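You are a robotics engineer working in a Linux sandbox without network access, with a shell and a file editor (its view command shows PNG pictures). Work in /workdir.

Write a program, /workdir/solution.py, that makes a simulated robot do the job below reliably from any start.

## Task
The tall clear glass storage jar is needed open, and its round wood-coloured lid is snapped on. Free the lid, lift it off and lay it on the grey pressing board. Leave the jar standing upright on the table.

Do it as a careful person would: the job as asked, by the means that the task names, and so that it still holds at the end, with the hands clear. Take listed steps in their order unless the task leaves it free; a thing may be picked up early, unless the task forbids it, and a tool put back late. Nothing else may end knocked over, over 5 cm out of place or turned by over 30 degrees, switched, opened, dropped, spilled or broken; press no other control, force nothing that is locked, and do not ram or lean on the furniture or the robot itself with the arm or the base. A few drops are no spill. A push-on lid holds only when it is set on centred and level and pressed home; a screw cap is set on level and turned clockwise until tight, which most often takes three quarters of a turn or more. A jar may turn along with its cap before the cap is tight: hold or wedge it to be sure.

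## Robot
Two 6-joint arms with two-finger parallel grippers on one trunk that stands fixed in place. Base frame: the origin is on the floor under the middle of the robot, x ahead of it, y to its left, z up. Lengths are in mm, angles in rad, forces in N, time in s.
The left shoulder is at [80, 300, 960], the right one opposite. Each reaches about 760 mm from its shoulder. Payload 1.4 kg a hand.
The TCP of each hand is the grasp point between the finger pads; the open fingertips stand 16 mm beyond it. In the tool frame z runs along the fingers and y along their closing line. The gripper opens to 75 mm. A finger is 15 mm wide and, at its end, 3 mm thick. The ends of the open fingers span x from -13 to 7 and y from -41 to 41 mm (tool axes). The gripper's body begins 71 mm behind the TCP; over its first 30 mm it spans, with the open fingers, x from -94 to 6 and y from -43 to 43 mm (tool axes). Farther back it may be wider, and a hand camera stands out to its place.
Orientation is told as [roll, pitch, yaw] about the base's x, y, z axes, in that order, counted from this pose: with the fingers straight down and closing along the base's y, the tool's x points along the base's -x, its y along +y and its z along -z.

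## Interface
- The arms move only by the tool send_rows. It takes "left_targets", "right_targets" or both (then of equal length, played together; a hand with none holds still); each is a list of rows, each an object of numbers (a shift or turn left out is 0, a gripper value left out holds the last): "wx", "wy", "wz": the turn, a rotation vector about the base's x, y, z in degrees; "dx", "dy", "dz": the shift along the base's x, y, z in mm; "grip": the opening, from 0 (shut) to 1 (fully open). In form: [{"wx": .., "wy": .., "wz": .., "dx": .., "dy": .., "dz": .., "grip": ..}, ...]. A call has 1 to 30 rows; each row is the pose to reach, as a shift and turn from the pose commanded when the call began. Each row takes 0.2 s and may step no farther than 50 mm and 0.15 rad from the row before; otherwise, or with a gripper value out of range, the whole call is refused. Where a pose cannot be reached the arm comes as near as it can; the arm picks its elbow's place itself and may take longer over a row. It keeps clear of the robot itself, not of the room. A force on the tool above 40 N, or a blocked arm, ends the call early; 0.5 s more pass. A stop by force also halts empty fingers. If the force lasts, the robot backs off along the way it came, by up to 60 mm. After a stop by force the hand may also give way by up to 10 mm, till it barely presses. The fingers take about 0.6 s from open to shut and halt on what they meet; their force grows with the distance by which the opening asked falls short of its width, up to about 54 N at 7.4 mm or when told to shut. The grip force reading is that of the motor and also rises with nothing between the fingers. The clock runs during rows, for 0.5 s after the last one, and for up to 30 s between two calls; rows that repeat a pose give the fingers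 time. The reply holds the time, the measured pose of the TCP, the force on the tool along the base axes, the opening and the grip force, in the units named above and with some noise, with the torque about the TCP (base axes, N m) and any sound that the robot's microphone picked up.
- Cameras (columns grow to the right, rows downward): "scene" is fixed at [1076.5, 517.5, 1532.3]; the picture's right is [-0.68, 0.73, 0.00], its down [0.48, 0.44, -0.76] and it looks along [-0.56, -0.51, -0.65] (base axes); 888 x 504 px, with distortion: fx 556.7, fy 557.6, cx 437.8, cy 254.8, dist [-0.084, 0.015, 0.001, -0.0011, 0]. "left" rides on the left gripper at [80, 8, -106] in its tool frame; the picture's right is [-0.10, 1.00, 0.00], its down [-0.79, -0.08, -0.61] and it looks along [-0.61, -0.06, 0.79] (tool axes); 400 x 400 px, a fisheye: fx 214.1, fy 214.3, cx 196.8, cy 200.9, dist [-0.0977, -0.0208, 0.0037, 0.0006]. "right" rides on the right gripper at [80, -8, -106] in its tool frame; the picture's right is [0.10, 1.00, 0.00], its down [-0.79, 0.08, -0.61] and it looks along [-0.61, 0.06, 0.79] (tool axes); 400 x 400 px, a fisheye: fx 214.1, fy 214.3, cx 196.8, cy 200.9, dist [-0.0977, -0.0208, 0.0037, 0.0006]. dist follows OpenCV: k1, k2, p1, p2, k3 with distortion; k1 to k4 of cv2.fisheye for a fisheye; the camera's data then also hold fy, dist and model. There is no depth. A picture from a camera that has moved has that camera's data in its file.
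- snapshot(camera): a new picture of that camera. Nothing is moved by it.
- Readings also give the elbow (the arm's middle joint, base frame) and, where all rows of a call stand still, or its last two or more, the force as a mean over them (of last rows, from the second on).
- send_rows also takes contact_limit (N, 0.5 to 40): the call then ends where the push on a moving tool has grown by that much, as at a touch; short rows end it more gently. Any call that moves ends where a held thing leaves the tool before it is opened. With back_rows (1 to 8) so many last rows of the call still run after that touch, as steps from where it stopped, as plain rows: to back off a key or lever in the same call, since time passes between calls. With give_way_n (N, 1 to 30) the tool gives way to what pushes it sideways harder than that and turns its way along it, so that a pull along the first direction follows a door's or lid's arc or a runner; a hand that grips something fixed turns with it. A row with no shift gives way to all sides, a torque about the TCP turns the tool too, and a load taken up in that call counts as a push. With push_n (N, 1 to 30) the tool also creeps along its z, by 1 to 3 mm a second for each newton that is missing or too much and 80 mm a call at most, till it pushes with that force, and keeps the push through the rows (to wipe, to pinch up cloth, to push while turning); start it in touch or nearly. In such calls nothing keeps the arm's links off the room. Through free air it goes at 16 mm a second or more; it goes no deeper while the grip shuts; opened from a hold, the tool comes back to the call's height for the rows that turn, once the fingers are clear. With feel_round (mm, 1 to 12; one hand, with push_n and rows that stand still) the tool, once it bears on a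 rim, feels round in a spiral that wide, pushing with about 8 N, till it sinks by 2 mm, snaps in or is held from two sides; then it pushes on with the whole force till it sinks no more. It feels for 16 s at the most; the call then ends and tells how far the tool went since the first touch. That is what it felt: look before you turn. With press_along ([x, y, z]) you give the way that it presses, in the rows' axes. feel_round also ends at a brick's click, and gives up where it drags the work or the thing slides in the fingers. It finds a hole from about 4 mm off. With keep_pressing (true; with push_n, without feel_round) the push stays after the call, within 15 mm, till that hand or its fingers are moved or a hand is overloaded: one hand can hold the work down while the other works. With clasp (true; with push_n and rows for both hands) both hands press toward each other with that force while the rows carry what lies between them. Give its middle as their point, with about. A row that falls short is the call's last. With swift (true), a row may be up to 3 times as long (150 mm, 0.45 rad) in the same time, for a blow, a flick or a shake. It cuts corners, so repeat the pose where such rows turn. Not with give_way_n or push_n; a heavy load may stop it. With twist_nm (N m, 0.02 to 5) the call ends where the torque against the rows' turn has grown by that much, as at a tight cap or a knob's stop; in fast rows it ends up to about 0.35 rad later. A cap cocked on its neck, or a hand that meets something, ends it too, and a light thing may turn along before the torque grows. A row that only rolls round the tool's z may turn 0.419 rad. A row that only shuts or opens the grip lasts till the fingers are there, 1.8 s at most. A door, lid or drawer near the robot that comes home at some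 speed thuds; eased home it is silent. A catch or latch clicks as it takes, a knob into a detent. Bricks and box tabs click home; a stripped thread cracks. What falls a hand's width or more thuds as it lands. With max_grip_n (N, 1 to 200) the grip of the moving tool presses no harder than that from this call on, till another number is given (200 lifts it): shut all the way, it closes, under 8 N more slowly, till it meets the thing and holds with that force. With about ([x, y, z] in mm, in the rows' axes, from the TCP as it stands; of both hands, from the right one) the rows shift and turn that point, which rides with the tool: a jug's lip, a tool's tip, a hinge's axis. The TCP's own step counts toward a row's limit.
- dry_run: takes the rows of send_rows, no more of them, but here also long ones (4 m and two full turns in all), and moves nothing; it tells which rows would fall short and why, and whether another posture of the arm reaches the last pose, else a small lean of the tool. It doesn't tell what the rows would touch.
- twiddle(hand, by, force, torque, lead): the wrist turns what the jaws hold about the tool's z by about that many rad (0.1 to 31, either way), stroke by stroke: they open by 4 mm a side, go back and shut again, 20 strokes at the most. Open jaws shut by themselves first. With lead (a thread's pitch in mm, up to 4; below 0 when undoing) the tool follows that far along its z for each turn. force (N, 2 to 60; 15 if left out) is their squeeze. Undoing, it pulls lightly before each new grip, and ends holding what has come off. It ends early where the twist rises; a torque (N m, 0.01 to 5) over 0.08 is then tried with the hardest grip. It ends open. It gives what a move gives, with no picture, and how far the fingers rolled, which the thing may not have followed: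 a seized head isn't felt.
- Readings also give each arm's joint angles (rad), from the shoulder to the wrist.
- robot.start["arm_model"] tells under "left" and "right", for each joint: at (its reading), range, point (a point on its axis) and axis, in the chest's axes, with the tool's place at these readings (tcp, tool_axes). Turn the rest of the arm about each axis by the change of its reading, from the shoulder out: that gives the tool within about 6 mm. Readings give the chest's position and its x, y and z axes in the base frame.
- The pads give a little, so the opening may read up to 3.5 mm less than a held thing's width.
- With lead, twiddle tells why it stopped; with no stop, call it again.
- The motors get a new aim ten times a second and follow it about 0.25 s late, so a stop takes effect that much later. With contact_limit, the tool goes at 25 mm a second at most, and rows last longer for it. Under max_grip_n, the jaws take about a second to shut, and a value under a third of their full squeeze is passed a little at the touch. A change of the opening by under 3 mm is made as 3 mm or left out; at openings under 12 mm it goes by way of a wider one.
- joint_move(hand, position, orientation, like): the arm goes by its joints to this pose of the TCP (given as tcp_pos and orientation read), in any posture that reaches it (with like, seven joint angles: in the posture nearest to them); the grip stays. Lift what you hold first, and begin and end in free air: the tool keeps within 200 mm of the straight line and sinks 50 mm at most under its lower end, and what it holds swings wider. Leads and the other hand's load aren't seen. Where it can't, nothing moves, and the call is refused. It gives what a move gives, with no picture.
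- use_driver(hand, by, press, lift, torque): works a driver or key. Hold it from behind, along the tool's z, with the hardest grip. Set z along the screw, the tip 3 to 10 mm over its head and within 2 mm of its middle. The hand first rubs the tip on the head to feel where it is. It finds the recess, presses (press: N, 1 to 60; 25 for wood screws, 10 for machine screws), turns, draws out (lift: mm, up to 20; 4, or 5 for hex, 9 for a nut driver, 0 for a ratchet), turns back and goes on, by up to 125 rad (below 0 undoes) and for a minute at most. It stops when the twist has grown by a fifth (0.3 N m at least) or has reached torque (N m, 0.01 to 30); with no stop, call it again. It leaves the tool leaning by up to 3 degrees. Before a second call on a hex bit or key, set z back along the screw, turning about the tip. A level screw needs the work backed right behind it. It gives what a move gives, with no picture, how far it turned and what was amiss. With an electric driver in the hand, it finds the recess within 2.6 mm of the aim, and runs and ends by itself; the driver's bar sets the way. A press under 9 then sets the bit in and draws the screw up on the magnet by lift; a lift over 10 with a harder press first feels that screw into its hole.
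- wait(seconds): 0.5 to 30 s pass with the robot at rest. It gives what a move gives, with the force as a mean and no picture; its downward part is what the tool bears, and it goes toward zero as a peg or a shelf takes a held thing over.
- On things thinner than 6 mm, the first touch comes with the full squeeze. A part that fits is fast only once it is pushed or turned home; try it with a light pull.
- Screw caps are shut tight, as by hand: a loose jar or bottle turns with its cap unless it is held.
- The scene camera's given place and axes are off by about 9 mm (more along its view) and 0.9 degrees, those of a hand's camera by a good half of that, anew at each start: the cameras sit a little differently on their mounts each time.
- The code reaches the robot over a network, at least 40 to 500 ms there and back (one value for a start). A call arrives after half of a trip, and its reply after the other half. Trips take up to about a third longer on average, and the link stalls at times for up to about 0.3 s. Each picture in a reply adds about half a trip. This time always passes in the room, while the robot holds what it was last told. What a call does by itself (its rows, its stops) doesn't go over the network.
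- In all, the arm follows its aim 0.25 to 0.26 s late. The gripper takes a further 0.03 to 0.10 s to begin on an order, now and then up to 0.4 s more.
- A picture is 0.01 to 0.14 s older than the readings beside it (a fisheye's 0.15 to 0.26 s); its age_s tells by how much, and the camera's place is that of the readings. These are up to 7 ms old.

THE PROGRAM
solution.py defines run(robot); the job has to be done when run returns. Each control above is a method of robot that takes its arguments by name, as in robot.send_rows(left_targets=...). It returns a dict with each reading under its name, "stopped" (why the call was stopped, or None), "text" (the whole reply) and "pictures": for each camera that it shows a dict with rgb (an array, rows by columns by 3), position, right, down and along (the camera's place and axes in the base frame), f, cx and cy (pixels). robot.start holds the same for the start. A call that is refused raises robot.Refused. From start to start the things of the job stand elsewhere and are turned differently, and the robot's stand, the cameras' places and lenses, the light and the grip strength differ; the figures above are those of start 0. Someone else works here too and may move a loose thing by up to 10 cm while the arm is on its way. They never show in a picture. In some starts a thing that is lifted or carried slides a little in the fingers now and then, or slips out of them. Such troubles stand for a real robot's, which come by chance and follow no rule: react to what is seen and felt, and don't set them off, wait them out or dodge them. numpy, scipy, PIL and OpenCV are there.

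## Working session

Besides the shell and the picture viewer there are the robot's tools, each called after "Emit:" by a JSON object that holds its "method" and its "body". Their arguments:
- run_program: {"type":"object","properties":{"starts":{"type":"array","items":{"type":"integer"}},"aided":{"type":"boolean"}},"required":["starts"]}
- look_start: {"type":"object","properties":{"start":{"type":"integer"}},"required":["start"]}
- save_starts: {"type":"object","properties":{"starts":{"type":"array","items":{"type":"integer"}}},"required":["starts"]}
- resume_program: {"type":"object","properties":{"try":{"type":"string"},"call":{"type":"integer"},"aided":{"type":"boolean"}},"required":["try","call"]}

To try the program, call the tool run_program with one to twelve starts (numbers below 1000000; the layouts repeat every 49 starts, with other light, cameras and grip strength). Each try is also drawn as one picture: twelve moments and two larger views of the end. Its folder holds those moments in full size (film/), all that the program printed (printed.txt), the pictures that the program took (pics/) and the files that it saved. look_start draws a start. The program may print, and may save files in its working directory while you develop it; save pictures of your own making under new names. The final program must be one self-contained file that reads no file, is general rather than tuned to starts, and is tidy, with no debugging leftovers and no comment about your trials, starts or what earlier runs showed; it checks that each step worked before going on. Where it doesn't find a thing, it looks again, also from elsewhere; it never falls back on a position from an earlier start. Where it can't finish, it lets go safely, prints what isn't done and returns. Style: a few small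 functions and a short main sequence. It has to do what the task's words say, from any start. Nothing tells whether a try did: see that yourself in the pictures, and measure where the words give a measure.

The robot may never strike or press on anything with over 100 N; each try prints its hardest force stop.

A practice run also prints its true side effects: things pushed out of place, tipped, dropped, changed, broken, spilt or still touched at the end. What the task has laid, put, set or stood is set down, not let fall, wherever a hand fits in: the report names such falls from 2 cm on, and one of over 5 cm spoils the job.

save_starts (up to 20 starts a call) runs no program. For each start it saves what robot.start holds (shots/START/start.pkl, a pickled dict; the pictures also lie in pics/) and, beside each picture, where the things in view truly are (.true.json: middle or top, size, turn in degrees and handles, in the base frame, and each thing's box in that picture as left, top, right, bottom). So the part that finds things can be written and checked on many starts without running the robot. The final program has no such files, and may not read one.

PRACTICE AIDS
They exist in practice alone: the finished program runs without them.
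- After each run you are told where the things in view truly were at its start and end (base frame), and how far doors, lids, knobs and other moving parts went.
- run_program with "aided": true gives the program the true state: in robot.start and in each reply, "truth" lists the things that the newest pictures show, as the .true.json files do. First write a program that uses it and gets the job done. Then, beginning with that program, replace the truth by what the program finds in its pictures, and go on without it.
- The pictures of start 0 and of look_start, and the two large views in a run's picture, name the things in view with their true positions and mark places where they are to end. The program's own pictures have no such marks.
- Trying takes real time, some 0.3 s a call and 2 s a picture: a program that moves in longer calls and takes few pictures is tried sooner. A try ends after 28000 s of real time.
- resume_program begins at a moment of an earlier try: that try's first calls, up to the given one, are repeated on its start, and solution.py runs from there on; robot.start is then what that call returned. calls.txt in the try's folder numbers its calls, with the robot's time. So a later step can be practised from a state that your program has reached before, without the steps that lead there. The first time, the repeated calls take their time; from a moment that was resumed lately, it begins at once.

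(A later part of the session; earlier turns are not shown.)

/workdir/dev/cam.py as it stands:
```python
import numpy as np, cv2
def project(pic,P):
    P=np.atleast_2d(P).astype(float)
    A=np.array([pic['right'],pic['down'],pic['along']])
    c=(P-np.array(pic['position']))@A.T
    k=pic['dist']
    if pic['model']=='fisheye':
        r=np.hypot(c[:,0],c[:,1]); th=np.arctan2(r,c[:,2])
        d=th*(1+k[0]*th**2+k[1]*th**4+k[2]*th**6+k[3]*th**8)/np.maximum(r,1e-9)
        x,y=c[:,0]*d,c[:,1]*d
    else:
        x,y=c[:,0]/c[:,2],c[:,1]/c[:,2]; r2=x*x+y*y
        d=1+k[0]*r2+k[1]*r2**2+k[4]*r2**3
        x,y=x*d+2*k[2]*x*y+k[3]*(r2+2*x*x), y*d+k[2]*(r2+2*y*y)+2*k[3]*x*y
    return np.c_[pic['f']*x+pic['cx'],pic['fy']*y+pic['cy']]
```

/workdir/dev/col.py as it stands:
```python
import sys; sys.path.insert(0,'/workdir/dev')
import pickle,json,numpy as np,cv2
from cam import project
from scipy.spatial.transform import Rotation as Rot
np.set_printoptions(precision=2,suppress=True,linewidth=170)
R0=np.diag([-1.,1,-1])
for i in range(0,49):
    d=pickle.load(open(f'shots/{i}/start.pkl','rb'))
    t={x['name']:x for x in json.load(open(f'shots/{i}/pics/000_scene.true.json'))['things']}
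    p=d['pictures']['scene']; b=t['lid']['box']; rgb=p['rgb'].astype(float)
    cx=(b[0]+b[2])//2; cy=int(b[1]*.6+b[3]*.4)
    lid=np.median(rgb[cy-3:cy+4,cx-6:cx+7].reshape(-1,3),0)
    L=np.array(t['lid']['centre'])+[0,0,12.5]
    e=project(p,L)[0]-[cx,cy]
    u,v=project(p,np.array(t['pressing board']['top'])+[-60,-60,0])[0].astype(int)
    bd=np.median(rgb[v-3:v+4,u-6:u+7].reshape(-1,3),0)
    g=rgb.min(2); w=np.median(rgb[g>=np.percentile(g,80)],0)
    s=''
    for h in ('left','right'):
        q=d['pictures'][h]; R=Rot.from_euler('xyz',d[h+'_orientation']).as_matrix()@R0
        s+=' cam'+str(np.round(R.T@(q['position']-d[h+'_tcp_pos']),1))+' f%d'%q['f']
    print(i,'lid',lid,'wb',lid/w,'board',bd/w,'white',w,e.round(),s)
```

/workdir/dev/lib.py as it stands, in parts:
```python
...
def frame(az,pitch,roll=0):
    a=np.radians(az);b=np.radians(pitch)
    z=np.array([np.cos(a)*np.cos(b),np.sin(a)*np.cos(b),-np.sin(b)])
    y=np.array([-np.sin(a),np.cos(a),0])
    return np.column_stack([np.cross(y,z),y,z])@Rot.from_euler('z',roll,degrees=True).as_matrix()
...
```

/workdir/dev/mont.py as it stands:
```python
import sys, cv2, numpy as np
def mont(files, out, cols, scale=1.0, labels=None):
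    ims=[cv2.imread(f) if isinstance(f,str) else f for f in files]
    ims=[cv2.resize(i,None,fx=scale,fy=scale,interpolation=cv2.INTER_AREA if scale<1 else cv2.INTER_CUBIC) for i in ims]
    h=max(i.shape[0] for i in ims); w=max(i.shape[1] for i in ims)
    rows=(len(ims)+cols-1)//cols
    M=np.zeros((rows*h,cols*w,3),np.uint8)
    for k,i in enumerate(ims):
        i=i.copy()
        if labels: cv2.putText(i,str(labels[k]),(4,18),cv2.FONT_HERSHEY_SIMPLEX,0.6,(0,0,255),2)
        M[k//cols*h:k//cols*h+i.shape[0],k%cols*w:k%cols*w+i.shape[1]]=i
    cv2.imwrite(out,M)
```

View /workdir/dev/m0.png

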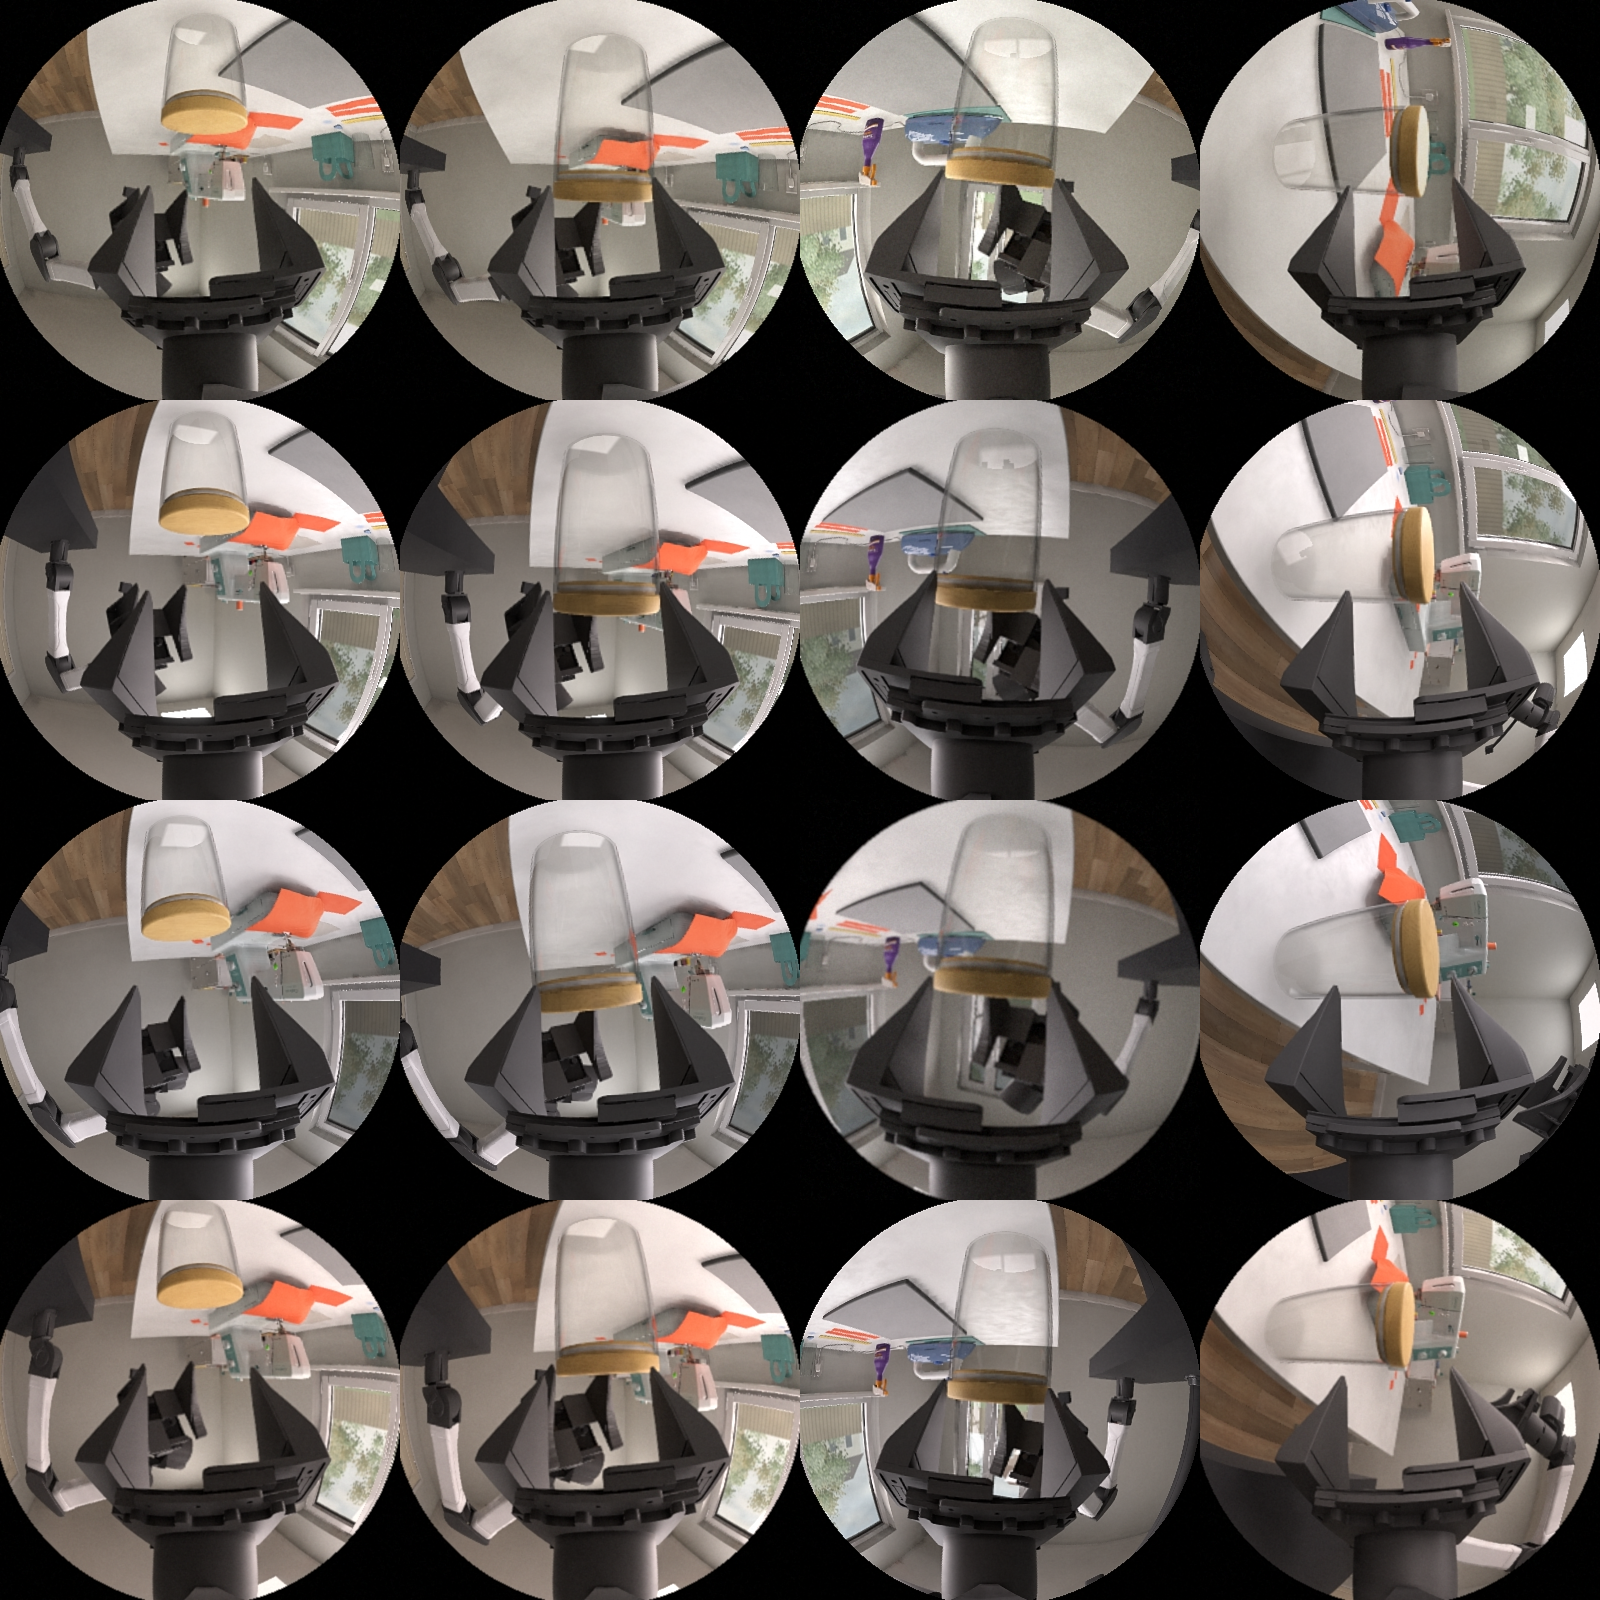

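```bash
cd /workdir; python3 dev/col.py | cut -c1-110 | head -20; cat > /tmp/v.py <<'E'
import sys; sys.path.insert(0,'dev')
from mont import mont
import glob,pickle,numpy as np,cv2
def balanced(rgb):
    rgb=rgb.astype(np.float32)
    lo=rgb.min(2); ok=(rgb.max(2)<250)
    w=np.median(rgb[ok&(lo>=np.percentile(lo[ok],80))],0)
    return rgb/w
def wood(rgb):
    r,g,b=balanced(rgb).transpose(2,0,1)
    return np.minimum((g-b)-0.6*(r-g),3*(r-g)+0.5*(g-b))/(r+0.1)
ims=[]
for s in (5,18,21,40,35,46,12,17):
    log=pickle.load(open(f'runs/007_start{s}/log.pkl','rb'))
    pics=[(c,p) for r in log[1:] for c,p in (r.get('pictures') or {}).items()]
    for k in (0,3,4,6):
        p=pics[k][1]; w=wood(p['rgb'])
        c=(slice(60,240),slice(110,290))
        ims+=[p['rgb'][c][...,::-1].copy(),cv2.applyColorMap(np.clip(w[c]*255/0.4,0,255).astype(np.uint8),cv2.COLORMAP_JET)]
mont(ims,'dev/m0.png',8,1.2)
E
python3 /tmp/v.py
```

```text
0 lid [221. 184. 123.] wb [0.98 0.83 0.54] board [0.68 0.68 0.7 ] white [226. 223. 227.] [-3.  7.]  cam[  79.3
1 lid [225. 178. 110.] wb [1.   0.83 0.53] board [0.68 0.68 0.68] white [224. 214. 208.] [ 1. -4.]  cam[  79.2
2 lid [215. 182. 125.] wb [0.98 0.82 0.53] board [0.67 0.68 0.69] white [220. 223. 236.] [7. 9.]  cam[  79.5  
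3 lid [194. 162. 102.] wb [1.01 0.84 0.53] board [0.67 0.68 0.68] white [192. 194. 193.] [-5. -2.]  cam[  79.8
4 lid [208. 179. 116.] wb [0.99 0.82 0.53] board [0.69 0.69 0.7 ] white [210. 218. 220.] [ -5. -10.]  cam[  79
5 lid [255. 213. 131.] wb [1.   0.84 0.52] board [0.69 0.67 0.66] white [255. 254. 250.] [-1.  4.]  cam[  80.2
6 lid [195. 162.  98.] wb [0.96 0.8  0.5 ] board [0.66 0.66 0.66] white [203. 203. 196.] [-6. -9.]  cam[  79.8
7 lid [178. 149.  92.] wb [0.94 0.78 0.48] board [0.65 0.65 0.66] white [189. 191. 190.] [ 1. -6.]  cam[  79.3
8 lid [241. 193. 123.] wb [0.98 0.82 0.53] board [0.68 0.68 0.68] white [245. 236. 233.] [-5. -1.]  cam[  79.5
9 lid [202. 168. 106.] wb [1.01 0.84 0.54] board [0.67 0.67 0.68] white [200. 199. 197.] [ 9. -3.]  cam[  79.6
10 lid [205. 173. 118.] wb [0.98 0.82 0.54] board [0.67 0.67 0.68] white [209. 211. 218.] [-5. -4.]  cam[  79.
11 lid [214. 176. 117.] wb [0.98 0.81 0.51] board [0.67 0.67 0.68] white [219. 218. 229.] [ 2. -4.]  cam[  79.
12 lid [226. 185. 120.] wb [1.01 0.85 0.56] board [0.72 0.72 0.72] white [223. 217. 213.] [-7. -3.]  cam[  79.
13 lid [175. 150.  96.] wb [0.95 0.79 0.49] board [0.64 0.64 0.65] white [184. 191. 194.] [-2. -4.]  cam[  80.
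14 lid [208. 173. 107.] wb [0.99 0.82 0.51] board [0.68 0.68 0.68] white [211. 212. 208.] [-5. -5.]  cam[  79.
15 lid [193. 168. 110.] wb [0.99 0.82 0.53] board [0.68 0.69 0.69] white [195. 204. 206.] [-2. -4.]  cam[  79.
16 lid [228. 185. 117.] wb [0.98 0.81 0.53] board [0.67 0.66 0.67] white [233. 228. 222.] [-5. -5.]  cam[  79.
17 lid [255. 199. 116.] wb [1.   0.81 0.51] board [0.69 0.64 0.64] white [255. 247. 229.] [5. 8.]  cam[  80.1 
18 lid [218. 166. 101.] wb [0.95 0.79 0.5 ] board [0.64 0.65 0.65] white [230. 209. 204.] [-2. -1.]  cam[  80.
19 lid [225. 189. 120.] wb [0.99 0.83 0.54] board [0.69 0.68 0.69] white [227. 227. 223.] [ 3. -6.]  cam[  79.
```

View /workdir/dev/m0.png

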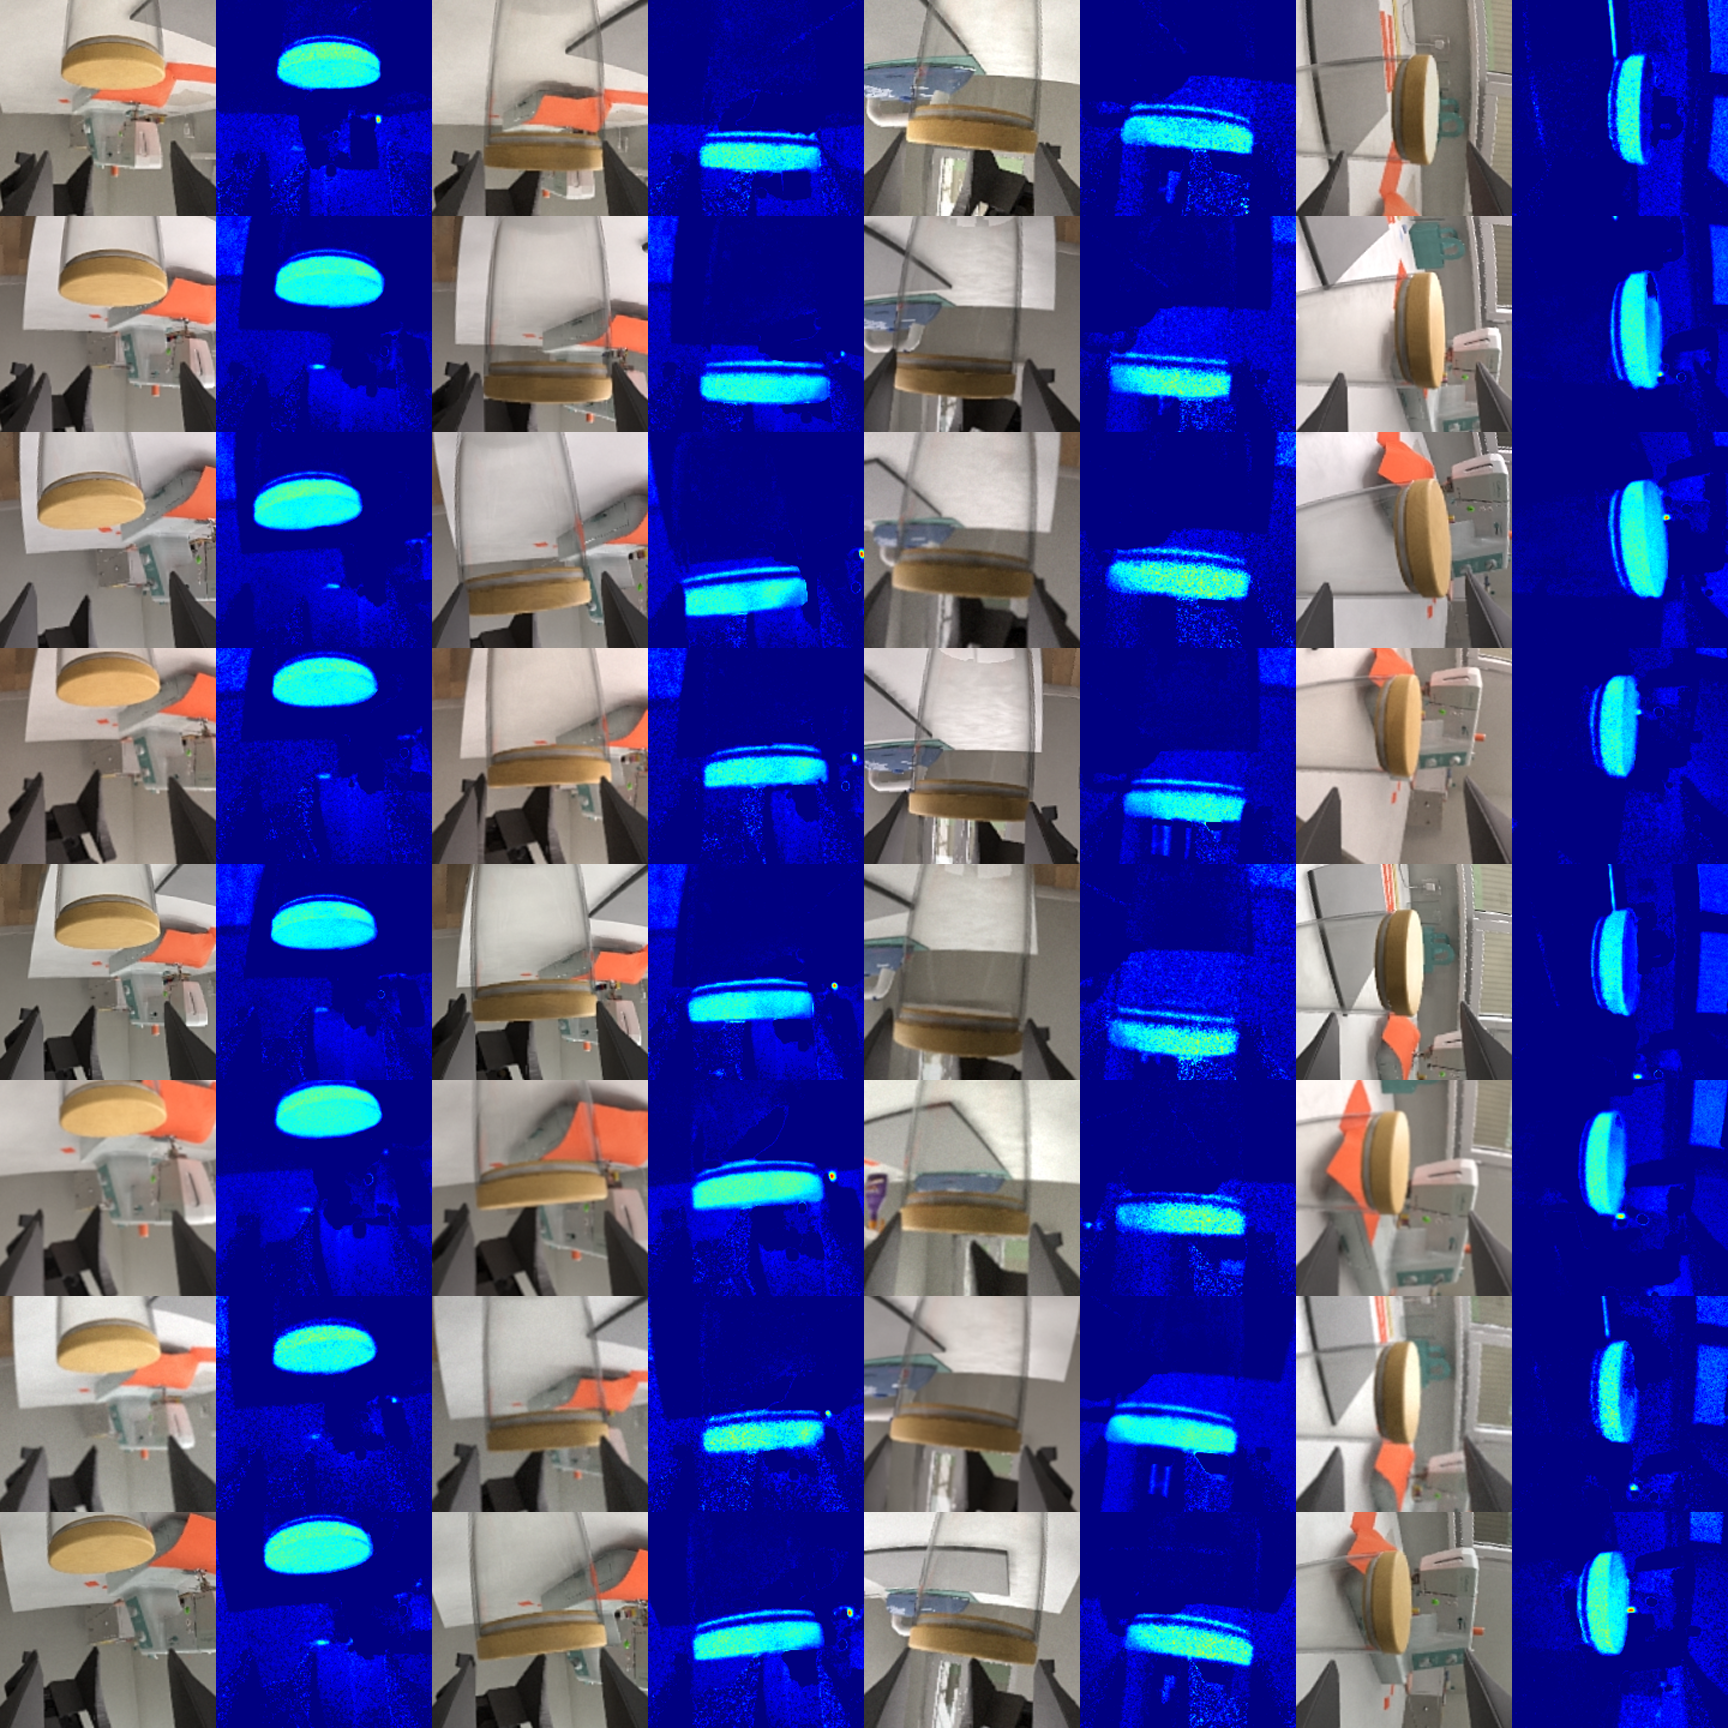

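```bash
cd /workdir; cat > dev/vis.py <<'E'
import cv2
import numpy as np
from scipy.optimize import least_squares
from scipy.spatial import ConvexHull
from scipy.spatial.transform import Rotation

UP = np.array([0.0, 0.0, 1.0])
LID_RADIUS, FLANGE, PLUG = 50.0, 15.5, 10.0


def project(pic, points):
    """Pixels at which a picture shows points of the base frame."""
    axes = np.array([pic["right"], pic["down"], pic["along"]])
    x, y, z = axes @ (np.atleast_2d(points) - pic["position"]).T
    k = pic["dist"]
    if pic["model"] == "fisheye":
        r = np.hypot(x, y) + 1e-9
        angle = np.arctan2(r, z)
        scale = angle * np.polyval([*k[::-1], 1], angle ** 2) / r
    else:
        scale = np.polyval([k[4], k[1], k[0], 1], np.minimum((x * x + y * y) / (z * z), 2)) / z
    return np.c_[pic["f"] * x * scale + pic["cx"], pic["fy"] * y * scale + pic["cy"]]


def balanced(pic):
    """The picture's colours, scaled so that the white table top is 1."""
    rgb = cv2.GaussianBlur(pic["rgb"].astype(np.float32), (0, 0), 0.8)
    light = rgb.min(2)
    return rgb / np.median(rgb[light >= np.percentile(light, 80)], axis=0)


def fit_lid(pic, outline):
    """Middle and normal of the flange with that outline, and the misfit in pixels."""
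    turn = np.linspace(0, 2 * np.pi, 40, endpoint=False)
    flange = np.vstack([np.c_[LID_RADIUS * np.cos(turn), LID_RADIUS * np.sin(turn), 0 * turn + z]
                        for z in (-FLANGE / 2, FLANGE / 2)])

    def misfit(x):
        sides = ConvexHull(project(pic, x[:3] + Rotation.from_rotvec([*x[3:], 0]).apply(flange))).equations
        return np.r_[(outline @ sides[:, :2].T + sides[:, 2]).max(1) + 0.5, 15 * x[3:]]

    (u, v), radius = cv2.minEnclosingCircle(outline.astype(np.float32))
    ray = pic["f"] * np.array(pic["along"]) + (u - pic["cx"]) * np.array(pic["right"]) + (v - pic["cy"]) * np.array(pic["down"])
    guess = pic["position"] + ray * LID_RADIUS / radius
    fit = least_squares(misfit, [*guess, 0, 0], loss="soft_l1", f_scale=0.7, x_scale=[1, 1, 1, 0.02, 0.02], diff_step=None, max_nfev=40)
    return fit.x[:3], Rotation.from_rotvec([*fit.x[3:], 0]).apply(UP), np.abs(fit.fun).mean() / radius


def lids_in(pic):
    r, g, b = balanced(pic).transpose(2, 0, 1)
    wood = np.minimum(g - b - 0.6 * (r - g), 3 * (r - g) + 0.5 * (g - b)) > 0.095 * (r + 0.1)
    wood = cv2.morphologyEx(wood.astype(np.uint8), cv2.MORPH_OPEN, np.ones((5, 5)))
    outlines = cv2.findContours(wood, cv2.RETR_EXTERNAL, cv2.CHAIN_APPROX_NONE)[0]
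    return [(*fit_lid(pic, o[:, 0].astype(float)),o) for o in outlines if cv2.contourArea(o) > 300]
E
cat > /tmp/v.py <<'E'
import sys; sys.path.insert(0,'dev')
from mont import mont
import glob,pickle,json,time
from vis import *
np.set_printoptions(precision=1,suppress=True,linewidth=170)
def draw(p,c,n,im):
    t=np.linspace(0,2*np.pi,60); a=np.cross(n,[1,0,0]);a/=np.linalg.norm(a);b=np.cross(n,a)
    for z in (-7.75,7.75):
        uv=project(p,c+z*n+50*(np.outer(np.cos(t),a)+np.outer(np.sin(t),b)))
        cv2.polylines(im,[((uv*2+.5)*16).round().astype(np.int32)],True,(255,0,0),1,cv2.LINE_AA,4)
ims=[]
for s in (5,18,21,40,35,46,12,17):
    log=pickle.load(open(f'runs/007_start{s}/log.pkl','rb'))
    T=np.array([t for t in log[0]['truth'] if t['name']=='lid'][0]['centre'])+[0,0,4.75]
    pics=[(c,p) for r in log[1:] for c,p in (r.get('pictures') or {}).items()]
    for k in range(8):
        p=pics[k][1]; t=time.time(); L=lids_in(p); t=time.time()-t
        im=cv2.resize(p['rgb'][...,::-1],None,fx=2,fy=2,interpolation=cv2.INTER_CUBIC)
        for c,n,m,o in L: draw(p,c,n,im)
        L.sort(key=lambda l:l[2])
        print(s,k,pics[k][0][0],'%.2f'%t,[(str(c-T),str(np.degrees(n[:2])),round(m,3)) for c,n,m,o in L])
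        if k not in (2,7):
            u,v=(project(p,L[0][0])[0]*2).astype(int)
            ims.append(im[max(v-110,0):v+110,u-140:u+140])
mont(ims,'dev/m0.png',6,1)
E
python3 /tmp/v.py
```

```text
5 0 l 0.03 [('[ 15.8 -18.8  12.9]', '[-5.7  0.4]', np.float64(0.009))]
5 1 r 0.03 [('[ 1.3  3.4 -4.6]', '[-2.6  6.7]', np.float64(0.045))]
5 2 s 0.10 [('[13.  -6.5 24.4]', '[-0.4  0.2]', np.float64(0.01)), ('[  217.4  1765.6 -1175.2]', '[ 8.6 -6.6]', np.float64(0.034)), ('[553.6 -65.3  65.4]', '[  4.1 -20.3]', np.float64(0.174))]
5 3 l 0.02 [('[  5.1 -21.5  13.3]', '[-4.6 -3. ]', np.float64(0.013))]
5 4 r 0.02 [('[-3.   1.7  2. ]', '[-0.3 -2.2]', np.float64(0.009))]
5 5 l 0.03 [('[ 11.4 -22.    8.4]', '[-0.6  0.1]', np.float64(0.007))]
5 6 l 0.03 [('[  5.5 -18.    9.2]', '[ 5.7 -2.4]', np.float64(0.021))]
5 7 s 0.11 [('[10.4 -4.7 22.3]', '[-0.6 -0.2]', np.float64(0.011)), ('[  223.3  1740.2 -1155.4]', '[ 3.4 -4.3]', np.float64(0.031)), ('[553.6 -65.2  65.2]', '[  4.1 -20. ]', np.float64(0.174))]
18 0 l 0.03 [('[12.3 -5.6 19.3]', '[-6.3  0.7]', np.float64(0.008))]
18 1 r 0.03 [('[ 10.3   5.2 -15.2]', '[-4.5 10.9]', np.float64(0.067))]
18 2 s 0.08 [('[ -8.1  23.9 -29.7]', '[ 6.3 -1.5]', np.float64(0.027)), ('[ 444.2 -279.3  338. ]', '[51.6  2.5]', np.float64(0.036))]
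18 3 l 0.02 [('[  1.4 -10.4  21.6]', '[-4.9 -0.1]', np.float64(0.013))]
18 4 r 0.02 [('[ 8.8 14.5 -2.6]', '[0.5 0.2]', np.float64(0.012))]
18 5 l 0.03 [('[ -9.9 -26.1  14.9]', '[0.6 4.5]', np.float64(0.011))]
18 6 l 0.02 [('[-12.5 -20.   15. ]', '[2.1 5.2]', np.float64(0.038))]
18 7 s 0.08 [('[ 1.3  0.1 -0.7]', '[3.1 2.1]', np.float64(0.008)), ('[ 445.4 -277.1  335.5]', '[51.7  2.2]', np.float64(0.036))]
21 0 l 0.02 [('[-7.7 -9.7 22.6]', '[-0.6  3. ]', np.float64(0.008))]
21 1 r 0.03 [('[ 5.5 -7.8 -6.8]', '[-3.8 11.4]', np.float64(0.071))]
21 2 s 0.06 [('[16.4 16.  14. ]', '[-0.3  0.9]', np.float64(0.012)), ('[  738.   -770.7 -1027.9]', '[-27.3   0.7]', np.float64(0.084))]
21 3 l 0.02 [('[ -3.6 -15.   21.6]', '[ 1.1 -0. ]', np.float64(0.013))]
21 4 r 0.02 [('[ -2.  -16.3   4.6]', '[-0.2 -0.6]', np.float64(0.021))]
21 5 l 0.02 [('[-11.6 -11.   17.6]', '[-1.7  5.9]', np.float64(0.009))]
21 6 l 0.02 [('[-11.7  -4.   22.1]', '[-1.2  8.5]', np.float64(0.012))]
21 7 s 0.05 [('[18.1 17.5 15.5]', '[-0.3  2. ]', np.float64(0.011)), ('[  738.1  -770.8 -1027.9]', '[-27.6   0.8]', np.float64(0.083))]
40 0 l 0.02 [('[ 13.9  -4.8 -15.7]', '[-1.9 -3. ]', np.float64(0.007))]
40 1 r 0.02 [('[11.3 20.6  3.3]', '[-5.9 12.7]', np.float64(0.087))]
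40 2 s 0.07 [('[  9.7   5.9 -13.5]', '[-0.7  0. ]', np.float64(0.01)), ('[601.8 401.1 114.6]', '[55.7 -0.1]', np.float64(0.014))]
40 3 l 0.02 [('[ 12.8 -11.2 -13.3]', '[-1.4 -1.3]', np.float64(0.009))]
40 4 r 0.02 [('[ 6.2 29.3 15.8]', '[-0.4  1.7]', np.float64(0.015))]
40 5 l 0.02 [('[23.6  0.7 -5. ]', '[-3.3 -3.6]', np.float64(0.008))]
40 6 l 0.02 [('[22.9 -8.3 -5.3]', '[-2.1 -2.9]', np.float64(0.01))]
40 7 s 0.06 [('[  8.9   4.4 -14.7]', '[-0.6  0.2]', np.float64(0.01)), ('[601.9 401.1 114.6]', '[55.7 -0. ]', np.float64(0.014))]
35 0 l 0.02 [('[  6.7 -14.1   6. ]', '[-3.2  0.3]', np.float64(0.008))]
35 1 r 0.03 [('[ 6.8  4.6 -2.4]', '[ 0.8 12.3]', np.float64(0.069))]
35 2 s 0.08 [('[ 17.7 -10.2  12.2]', '[-2.1 -0.5]', np.float64(0.016)), ('[ 563.6 -294.3  373.5]', '[54.8  1.3]', np.float64(0.037))]
35 3 l 0.02 [('[  1.1 -16.1   8. ]', '[-3.1  3.5]', np.float64(0.012))]
35 4 r 0.02 [('[ 7.6 17.2 14.1]', '[-0.7 -3.7]', np.float64(0.023))]
35 5 l 0.02 [('[ 16.3 -23.3 -26.6]', '[16.5 12. ]', np.float64(0.068))]
35 6 l 0.03 [('[ 13.  -13.8 -12.6]', '[ 9.6 -4. ]', np.float64(0.025))]
35 7 s 0.07 [('[15.5 -8.8  9.3]', '[-1.8 -0.8]', np.float64(0.013)), ('[ 565.3 -291.   367.8]', '[54.9  0.9]', np.float64(0.037))]
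46 0 l 0.03 [('[  7.3  -0.4 -19.5]', '[ 1.  -1.3]', np.float64(0.008))]
46 1 r 0.02 [('[ 8.  11.3 -2.1]', '[-5.   0.9]', np.float64(0.011))]
46 2 s 0.04 [('[-16.2  -9.6  13.4]', '[ 3.1 -0.2]', np.float64(0.012))]
46 3 l 0.02 [('[  4.8   0.3 -15.7]', '[-0. -1.]', np.float64(0.009))]
46 4 r 0.02 [('[1.5 9.9 3.1]', '[-2.8 -2.5]', np.float64(0.015))]
46 5 l 0.02 [('[ 12.4   6.9 -14.9]', '[ 2.9 -4.5]', np.float64(0.012))]
46 6 l 0.03 [('[ 16.2  -3.7 -15.3]', '[ 3.6 -0.9]', np.float64(0.042))]
46 7 s 0.04 [('[-17.4  -9.9  12.2]', '[ 3.7 -0.4]', np.float64(0.013))]
12 0 l 0.02 [('[  9.2 -15.1  -3. ]', '[-0.6  0. ]', np.float64(0.011))]
12 1 r 0.03 [('[ 10.1   3.8 -13.2]', '[-3.7 12.9]', np.float64(0.08))]
12 2 s 0.11 [('[731.2 238.  283.4]', '[24.1 -3.1]', np.float64(0.027)), ('[  91.5 -231.9 -175.1]', '[ 1.3 13.4]', np.float64(0.041)), ('[-110.4  -11.7  476.2]', '[  7.6 -10.5]', np.float64(0.048)), ('[136.5 443.4 219.3]', '[35.2 -0.9]', np.float64(0.085))]
12 3 l 0.02 [('[ 5.5 -1.8 -0.1]', '[-0.2  0. ]', np.float64(0.019))]
12 4 r 0.02 [('[6.6 0.1 0.7]', '[ 1.3 -3.7]', np.float64(0.012))]
12 5 l 0.02 [('[ 18.7 -10.6 -14.7]', '[4.5 0.2]', np.float64(0.033))]
12 6 l 0.02 [('[ 20.2 -13.7 -14.4]', '[ 9.1 -4.7]', np.float64(0.036))]
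12 7 s 0.12 [('[ -3.3 -19.1 -14.7]', '[0.3 0.1]', np.float64(0.01)), ('[737.  233.5 281.4]', '[24.2 -3.1]', np.float64(0.027)), ('[-110.5  -11.8  476.1]', '[  7.7 -10.6]', np.float64(0.049)), ('[136.7 442.6 219.1]', '[35.  -1.3]', np.float64(0.086))]
17 0 l 0.02 [('[ 1.6  0.3 -7. ]', '[ 1.2 -1.1]', np.float64(0.007))]
17 1 r 0.03 [('[ -1.7  11.2 -13.9]', '[-3.8  6.4]', np.float64(0.052))]
17 2 s 0.04 [('[  3.1 -12.6  14.1]', '[ 0.3 -2.2]', np.float64(0.011))]
17 3 l 0.02 [('[ 2.6 -3.3 -4.7]', '[1.4 1.9]', np.float64(0.008))]
17 4 r 0.02 [('[-2.2  9.8 -3.7]', '[ 2.4 -2.5]', np.float64(0.009))]
17 5 l 0.02 [('[ 11.6  -4.1 -15.1]', '[1.4 1.4]', np.float64(0.013))]
17 6 l 0.02 [('[ 14.8 -11.2 -11.8]', '[0.2 0.2]', np.float64(0.018))]
17 7 s 0.04 [('[ 5.3 -9.4 18. ]', '[ 0.8 -2.6]', np.float64(0.012))]
```

View /workdir/dev/m0.png

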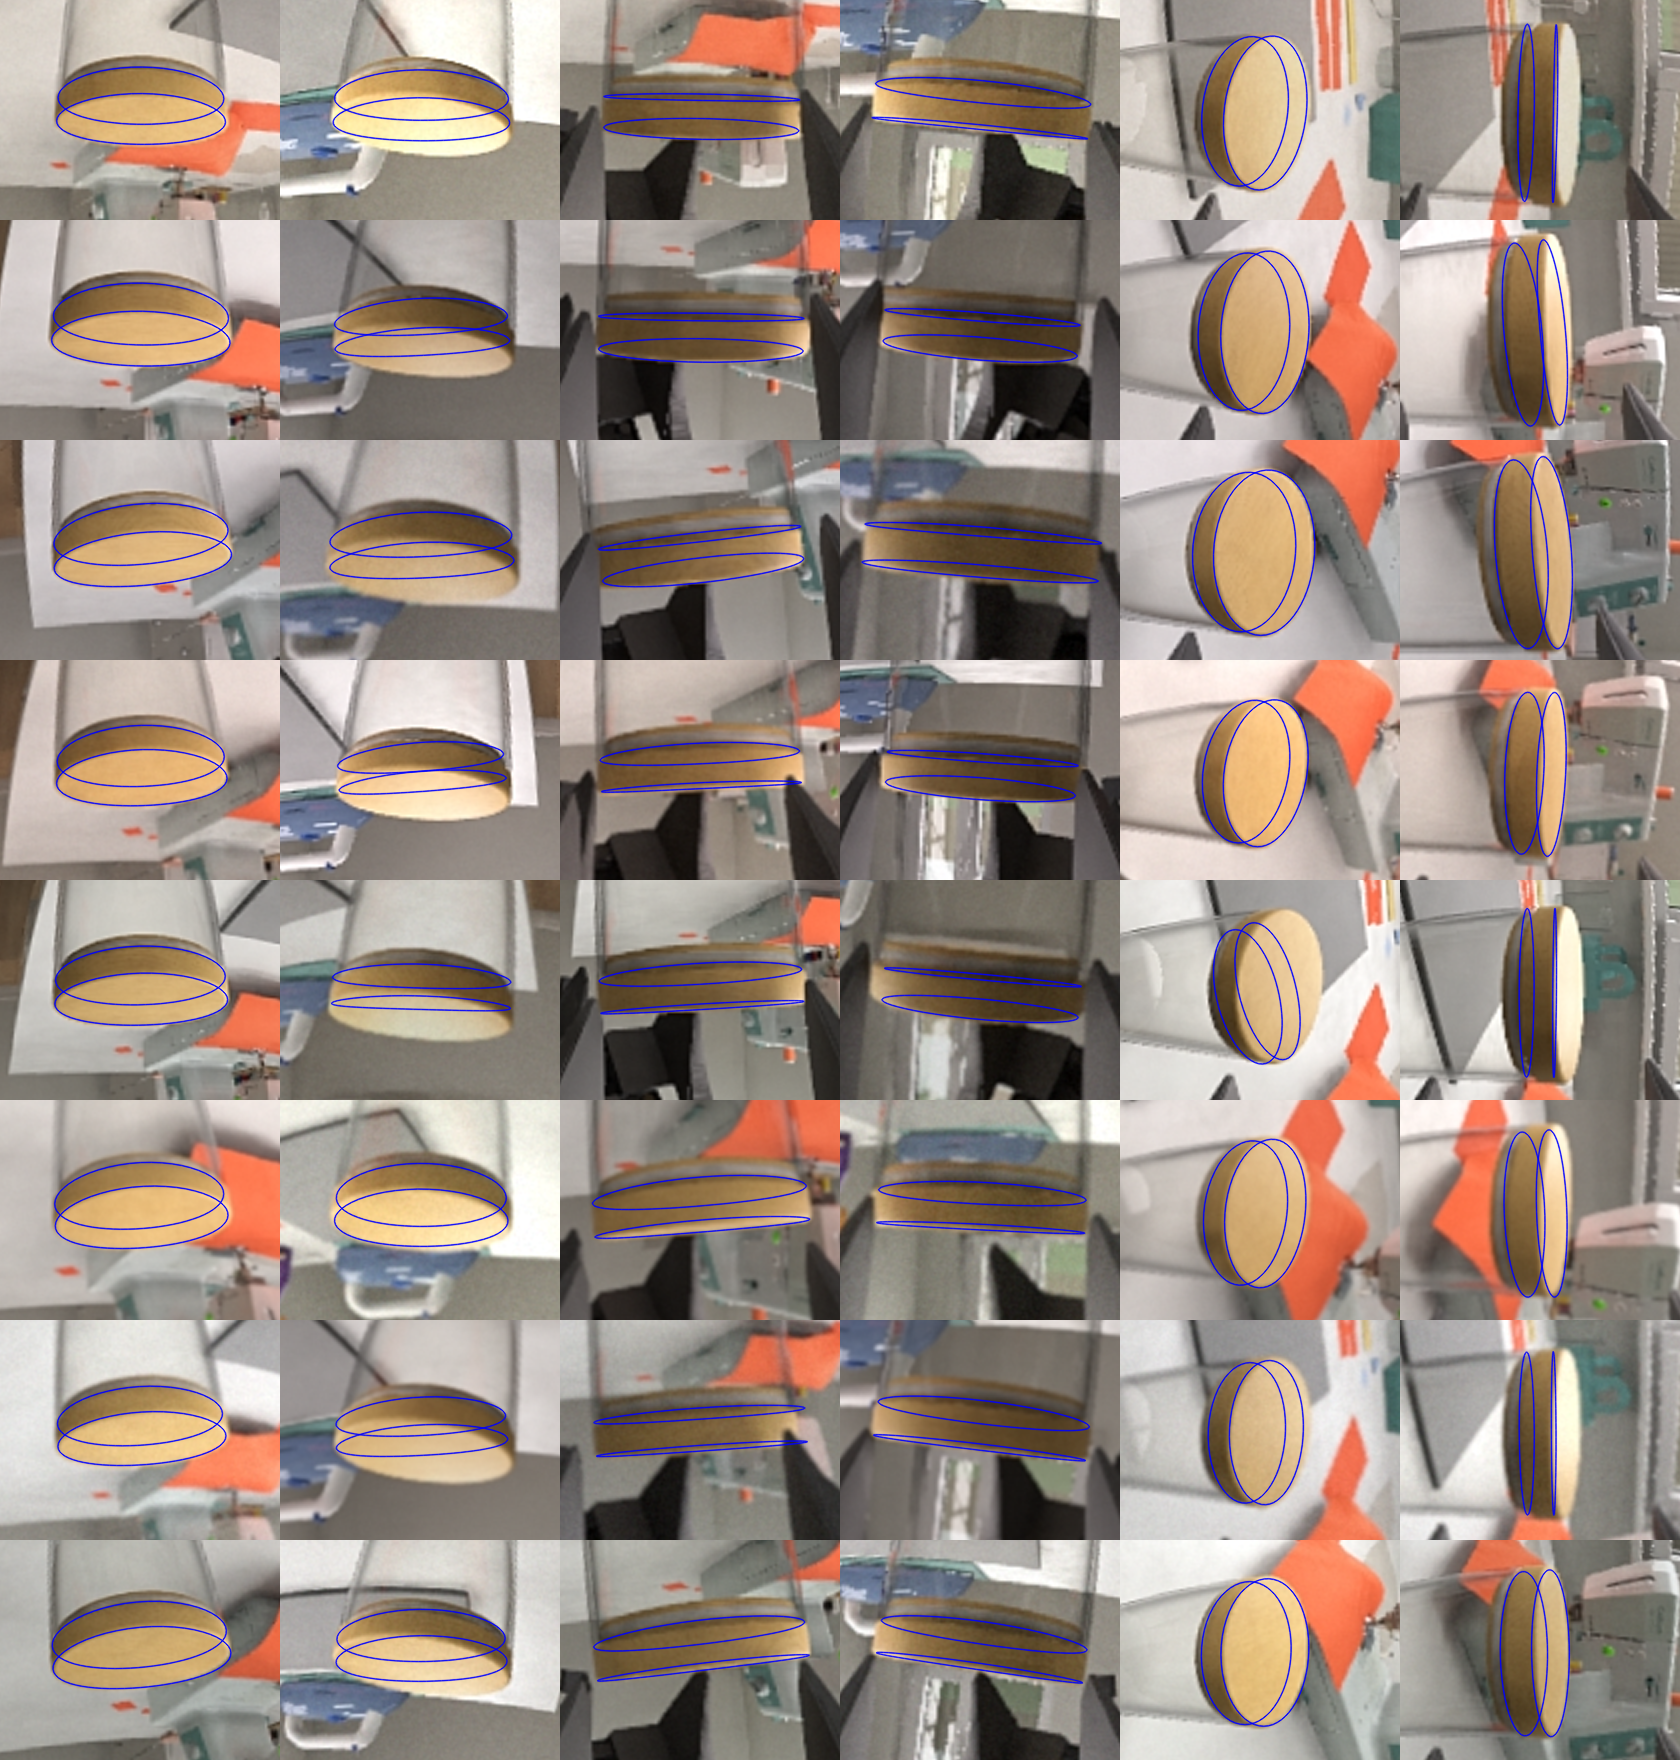

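```bash
cd /workdir; cat > /tmp/v2.py <<'E'
import sys; sys.path.insert(0,'dev')
from mont import mont
import glob,pickle,json,time
from vis import *
ims=[]
for s in (5,18,21,40,35,46,12,17):
    log=pickle.load(open(f'runs/007_start{s}/log.pkl','rb'))
    pics=[(c,p) for r in log[1:] for c,p in (r.get('pictures') or {}).items()]
    for k in (1,5,6,7):
        p=pics[k][1]; r,g,b=balanced(p).transpose(2,0,1)
        T=np.array([t for t in log[0]['truth'] if t['name']=='lid'][0]['centre'])
        u,v=project(p,T)[0].astype(int); v=max(v,80)
        c=(slice(v-80,v+80),slice(u-80,u+80))
        w=np.minimum(g - b - 0.6 * (r - g), 3 * (r - g) + 0.5 * (g - b))
        ims+=[p['rgb'][c][...,::-1].copy(),cv2.applyColorMap(np.clip(w[c]*255/0.16,0,255).astype(np.uint8),cv2.COLORMAP_JET)]
mont(ims,'dev/m0.png',8,1.3)
E
python3 /tmp/v2.py
```

```text
(no output)
```

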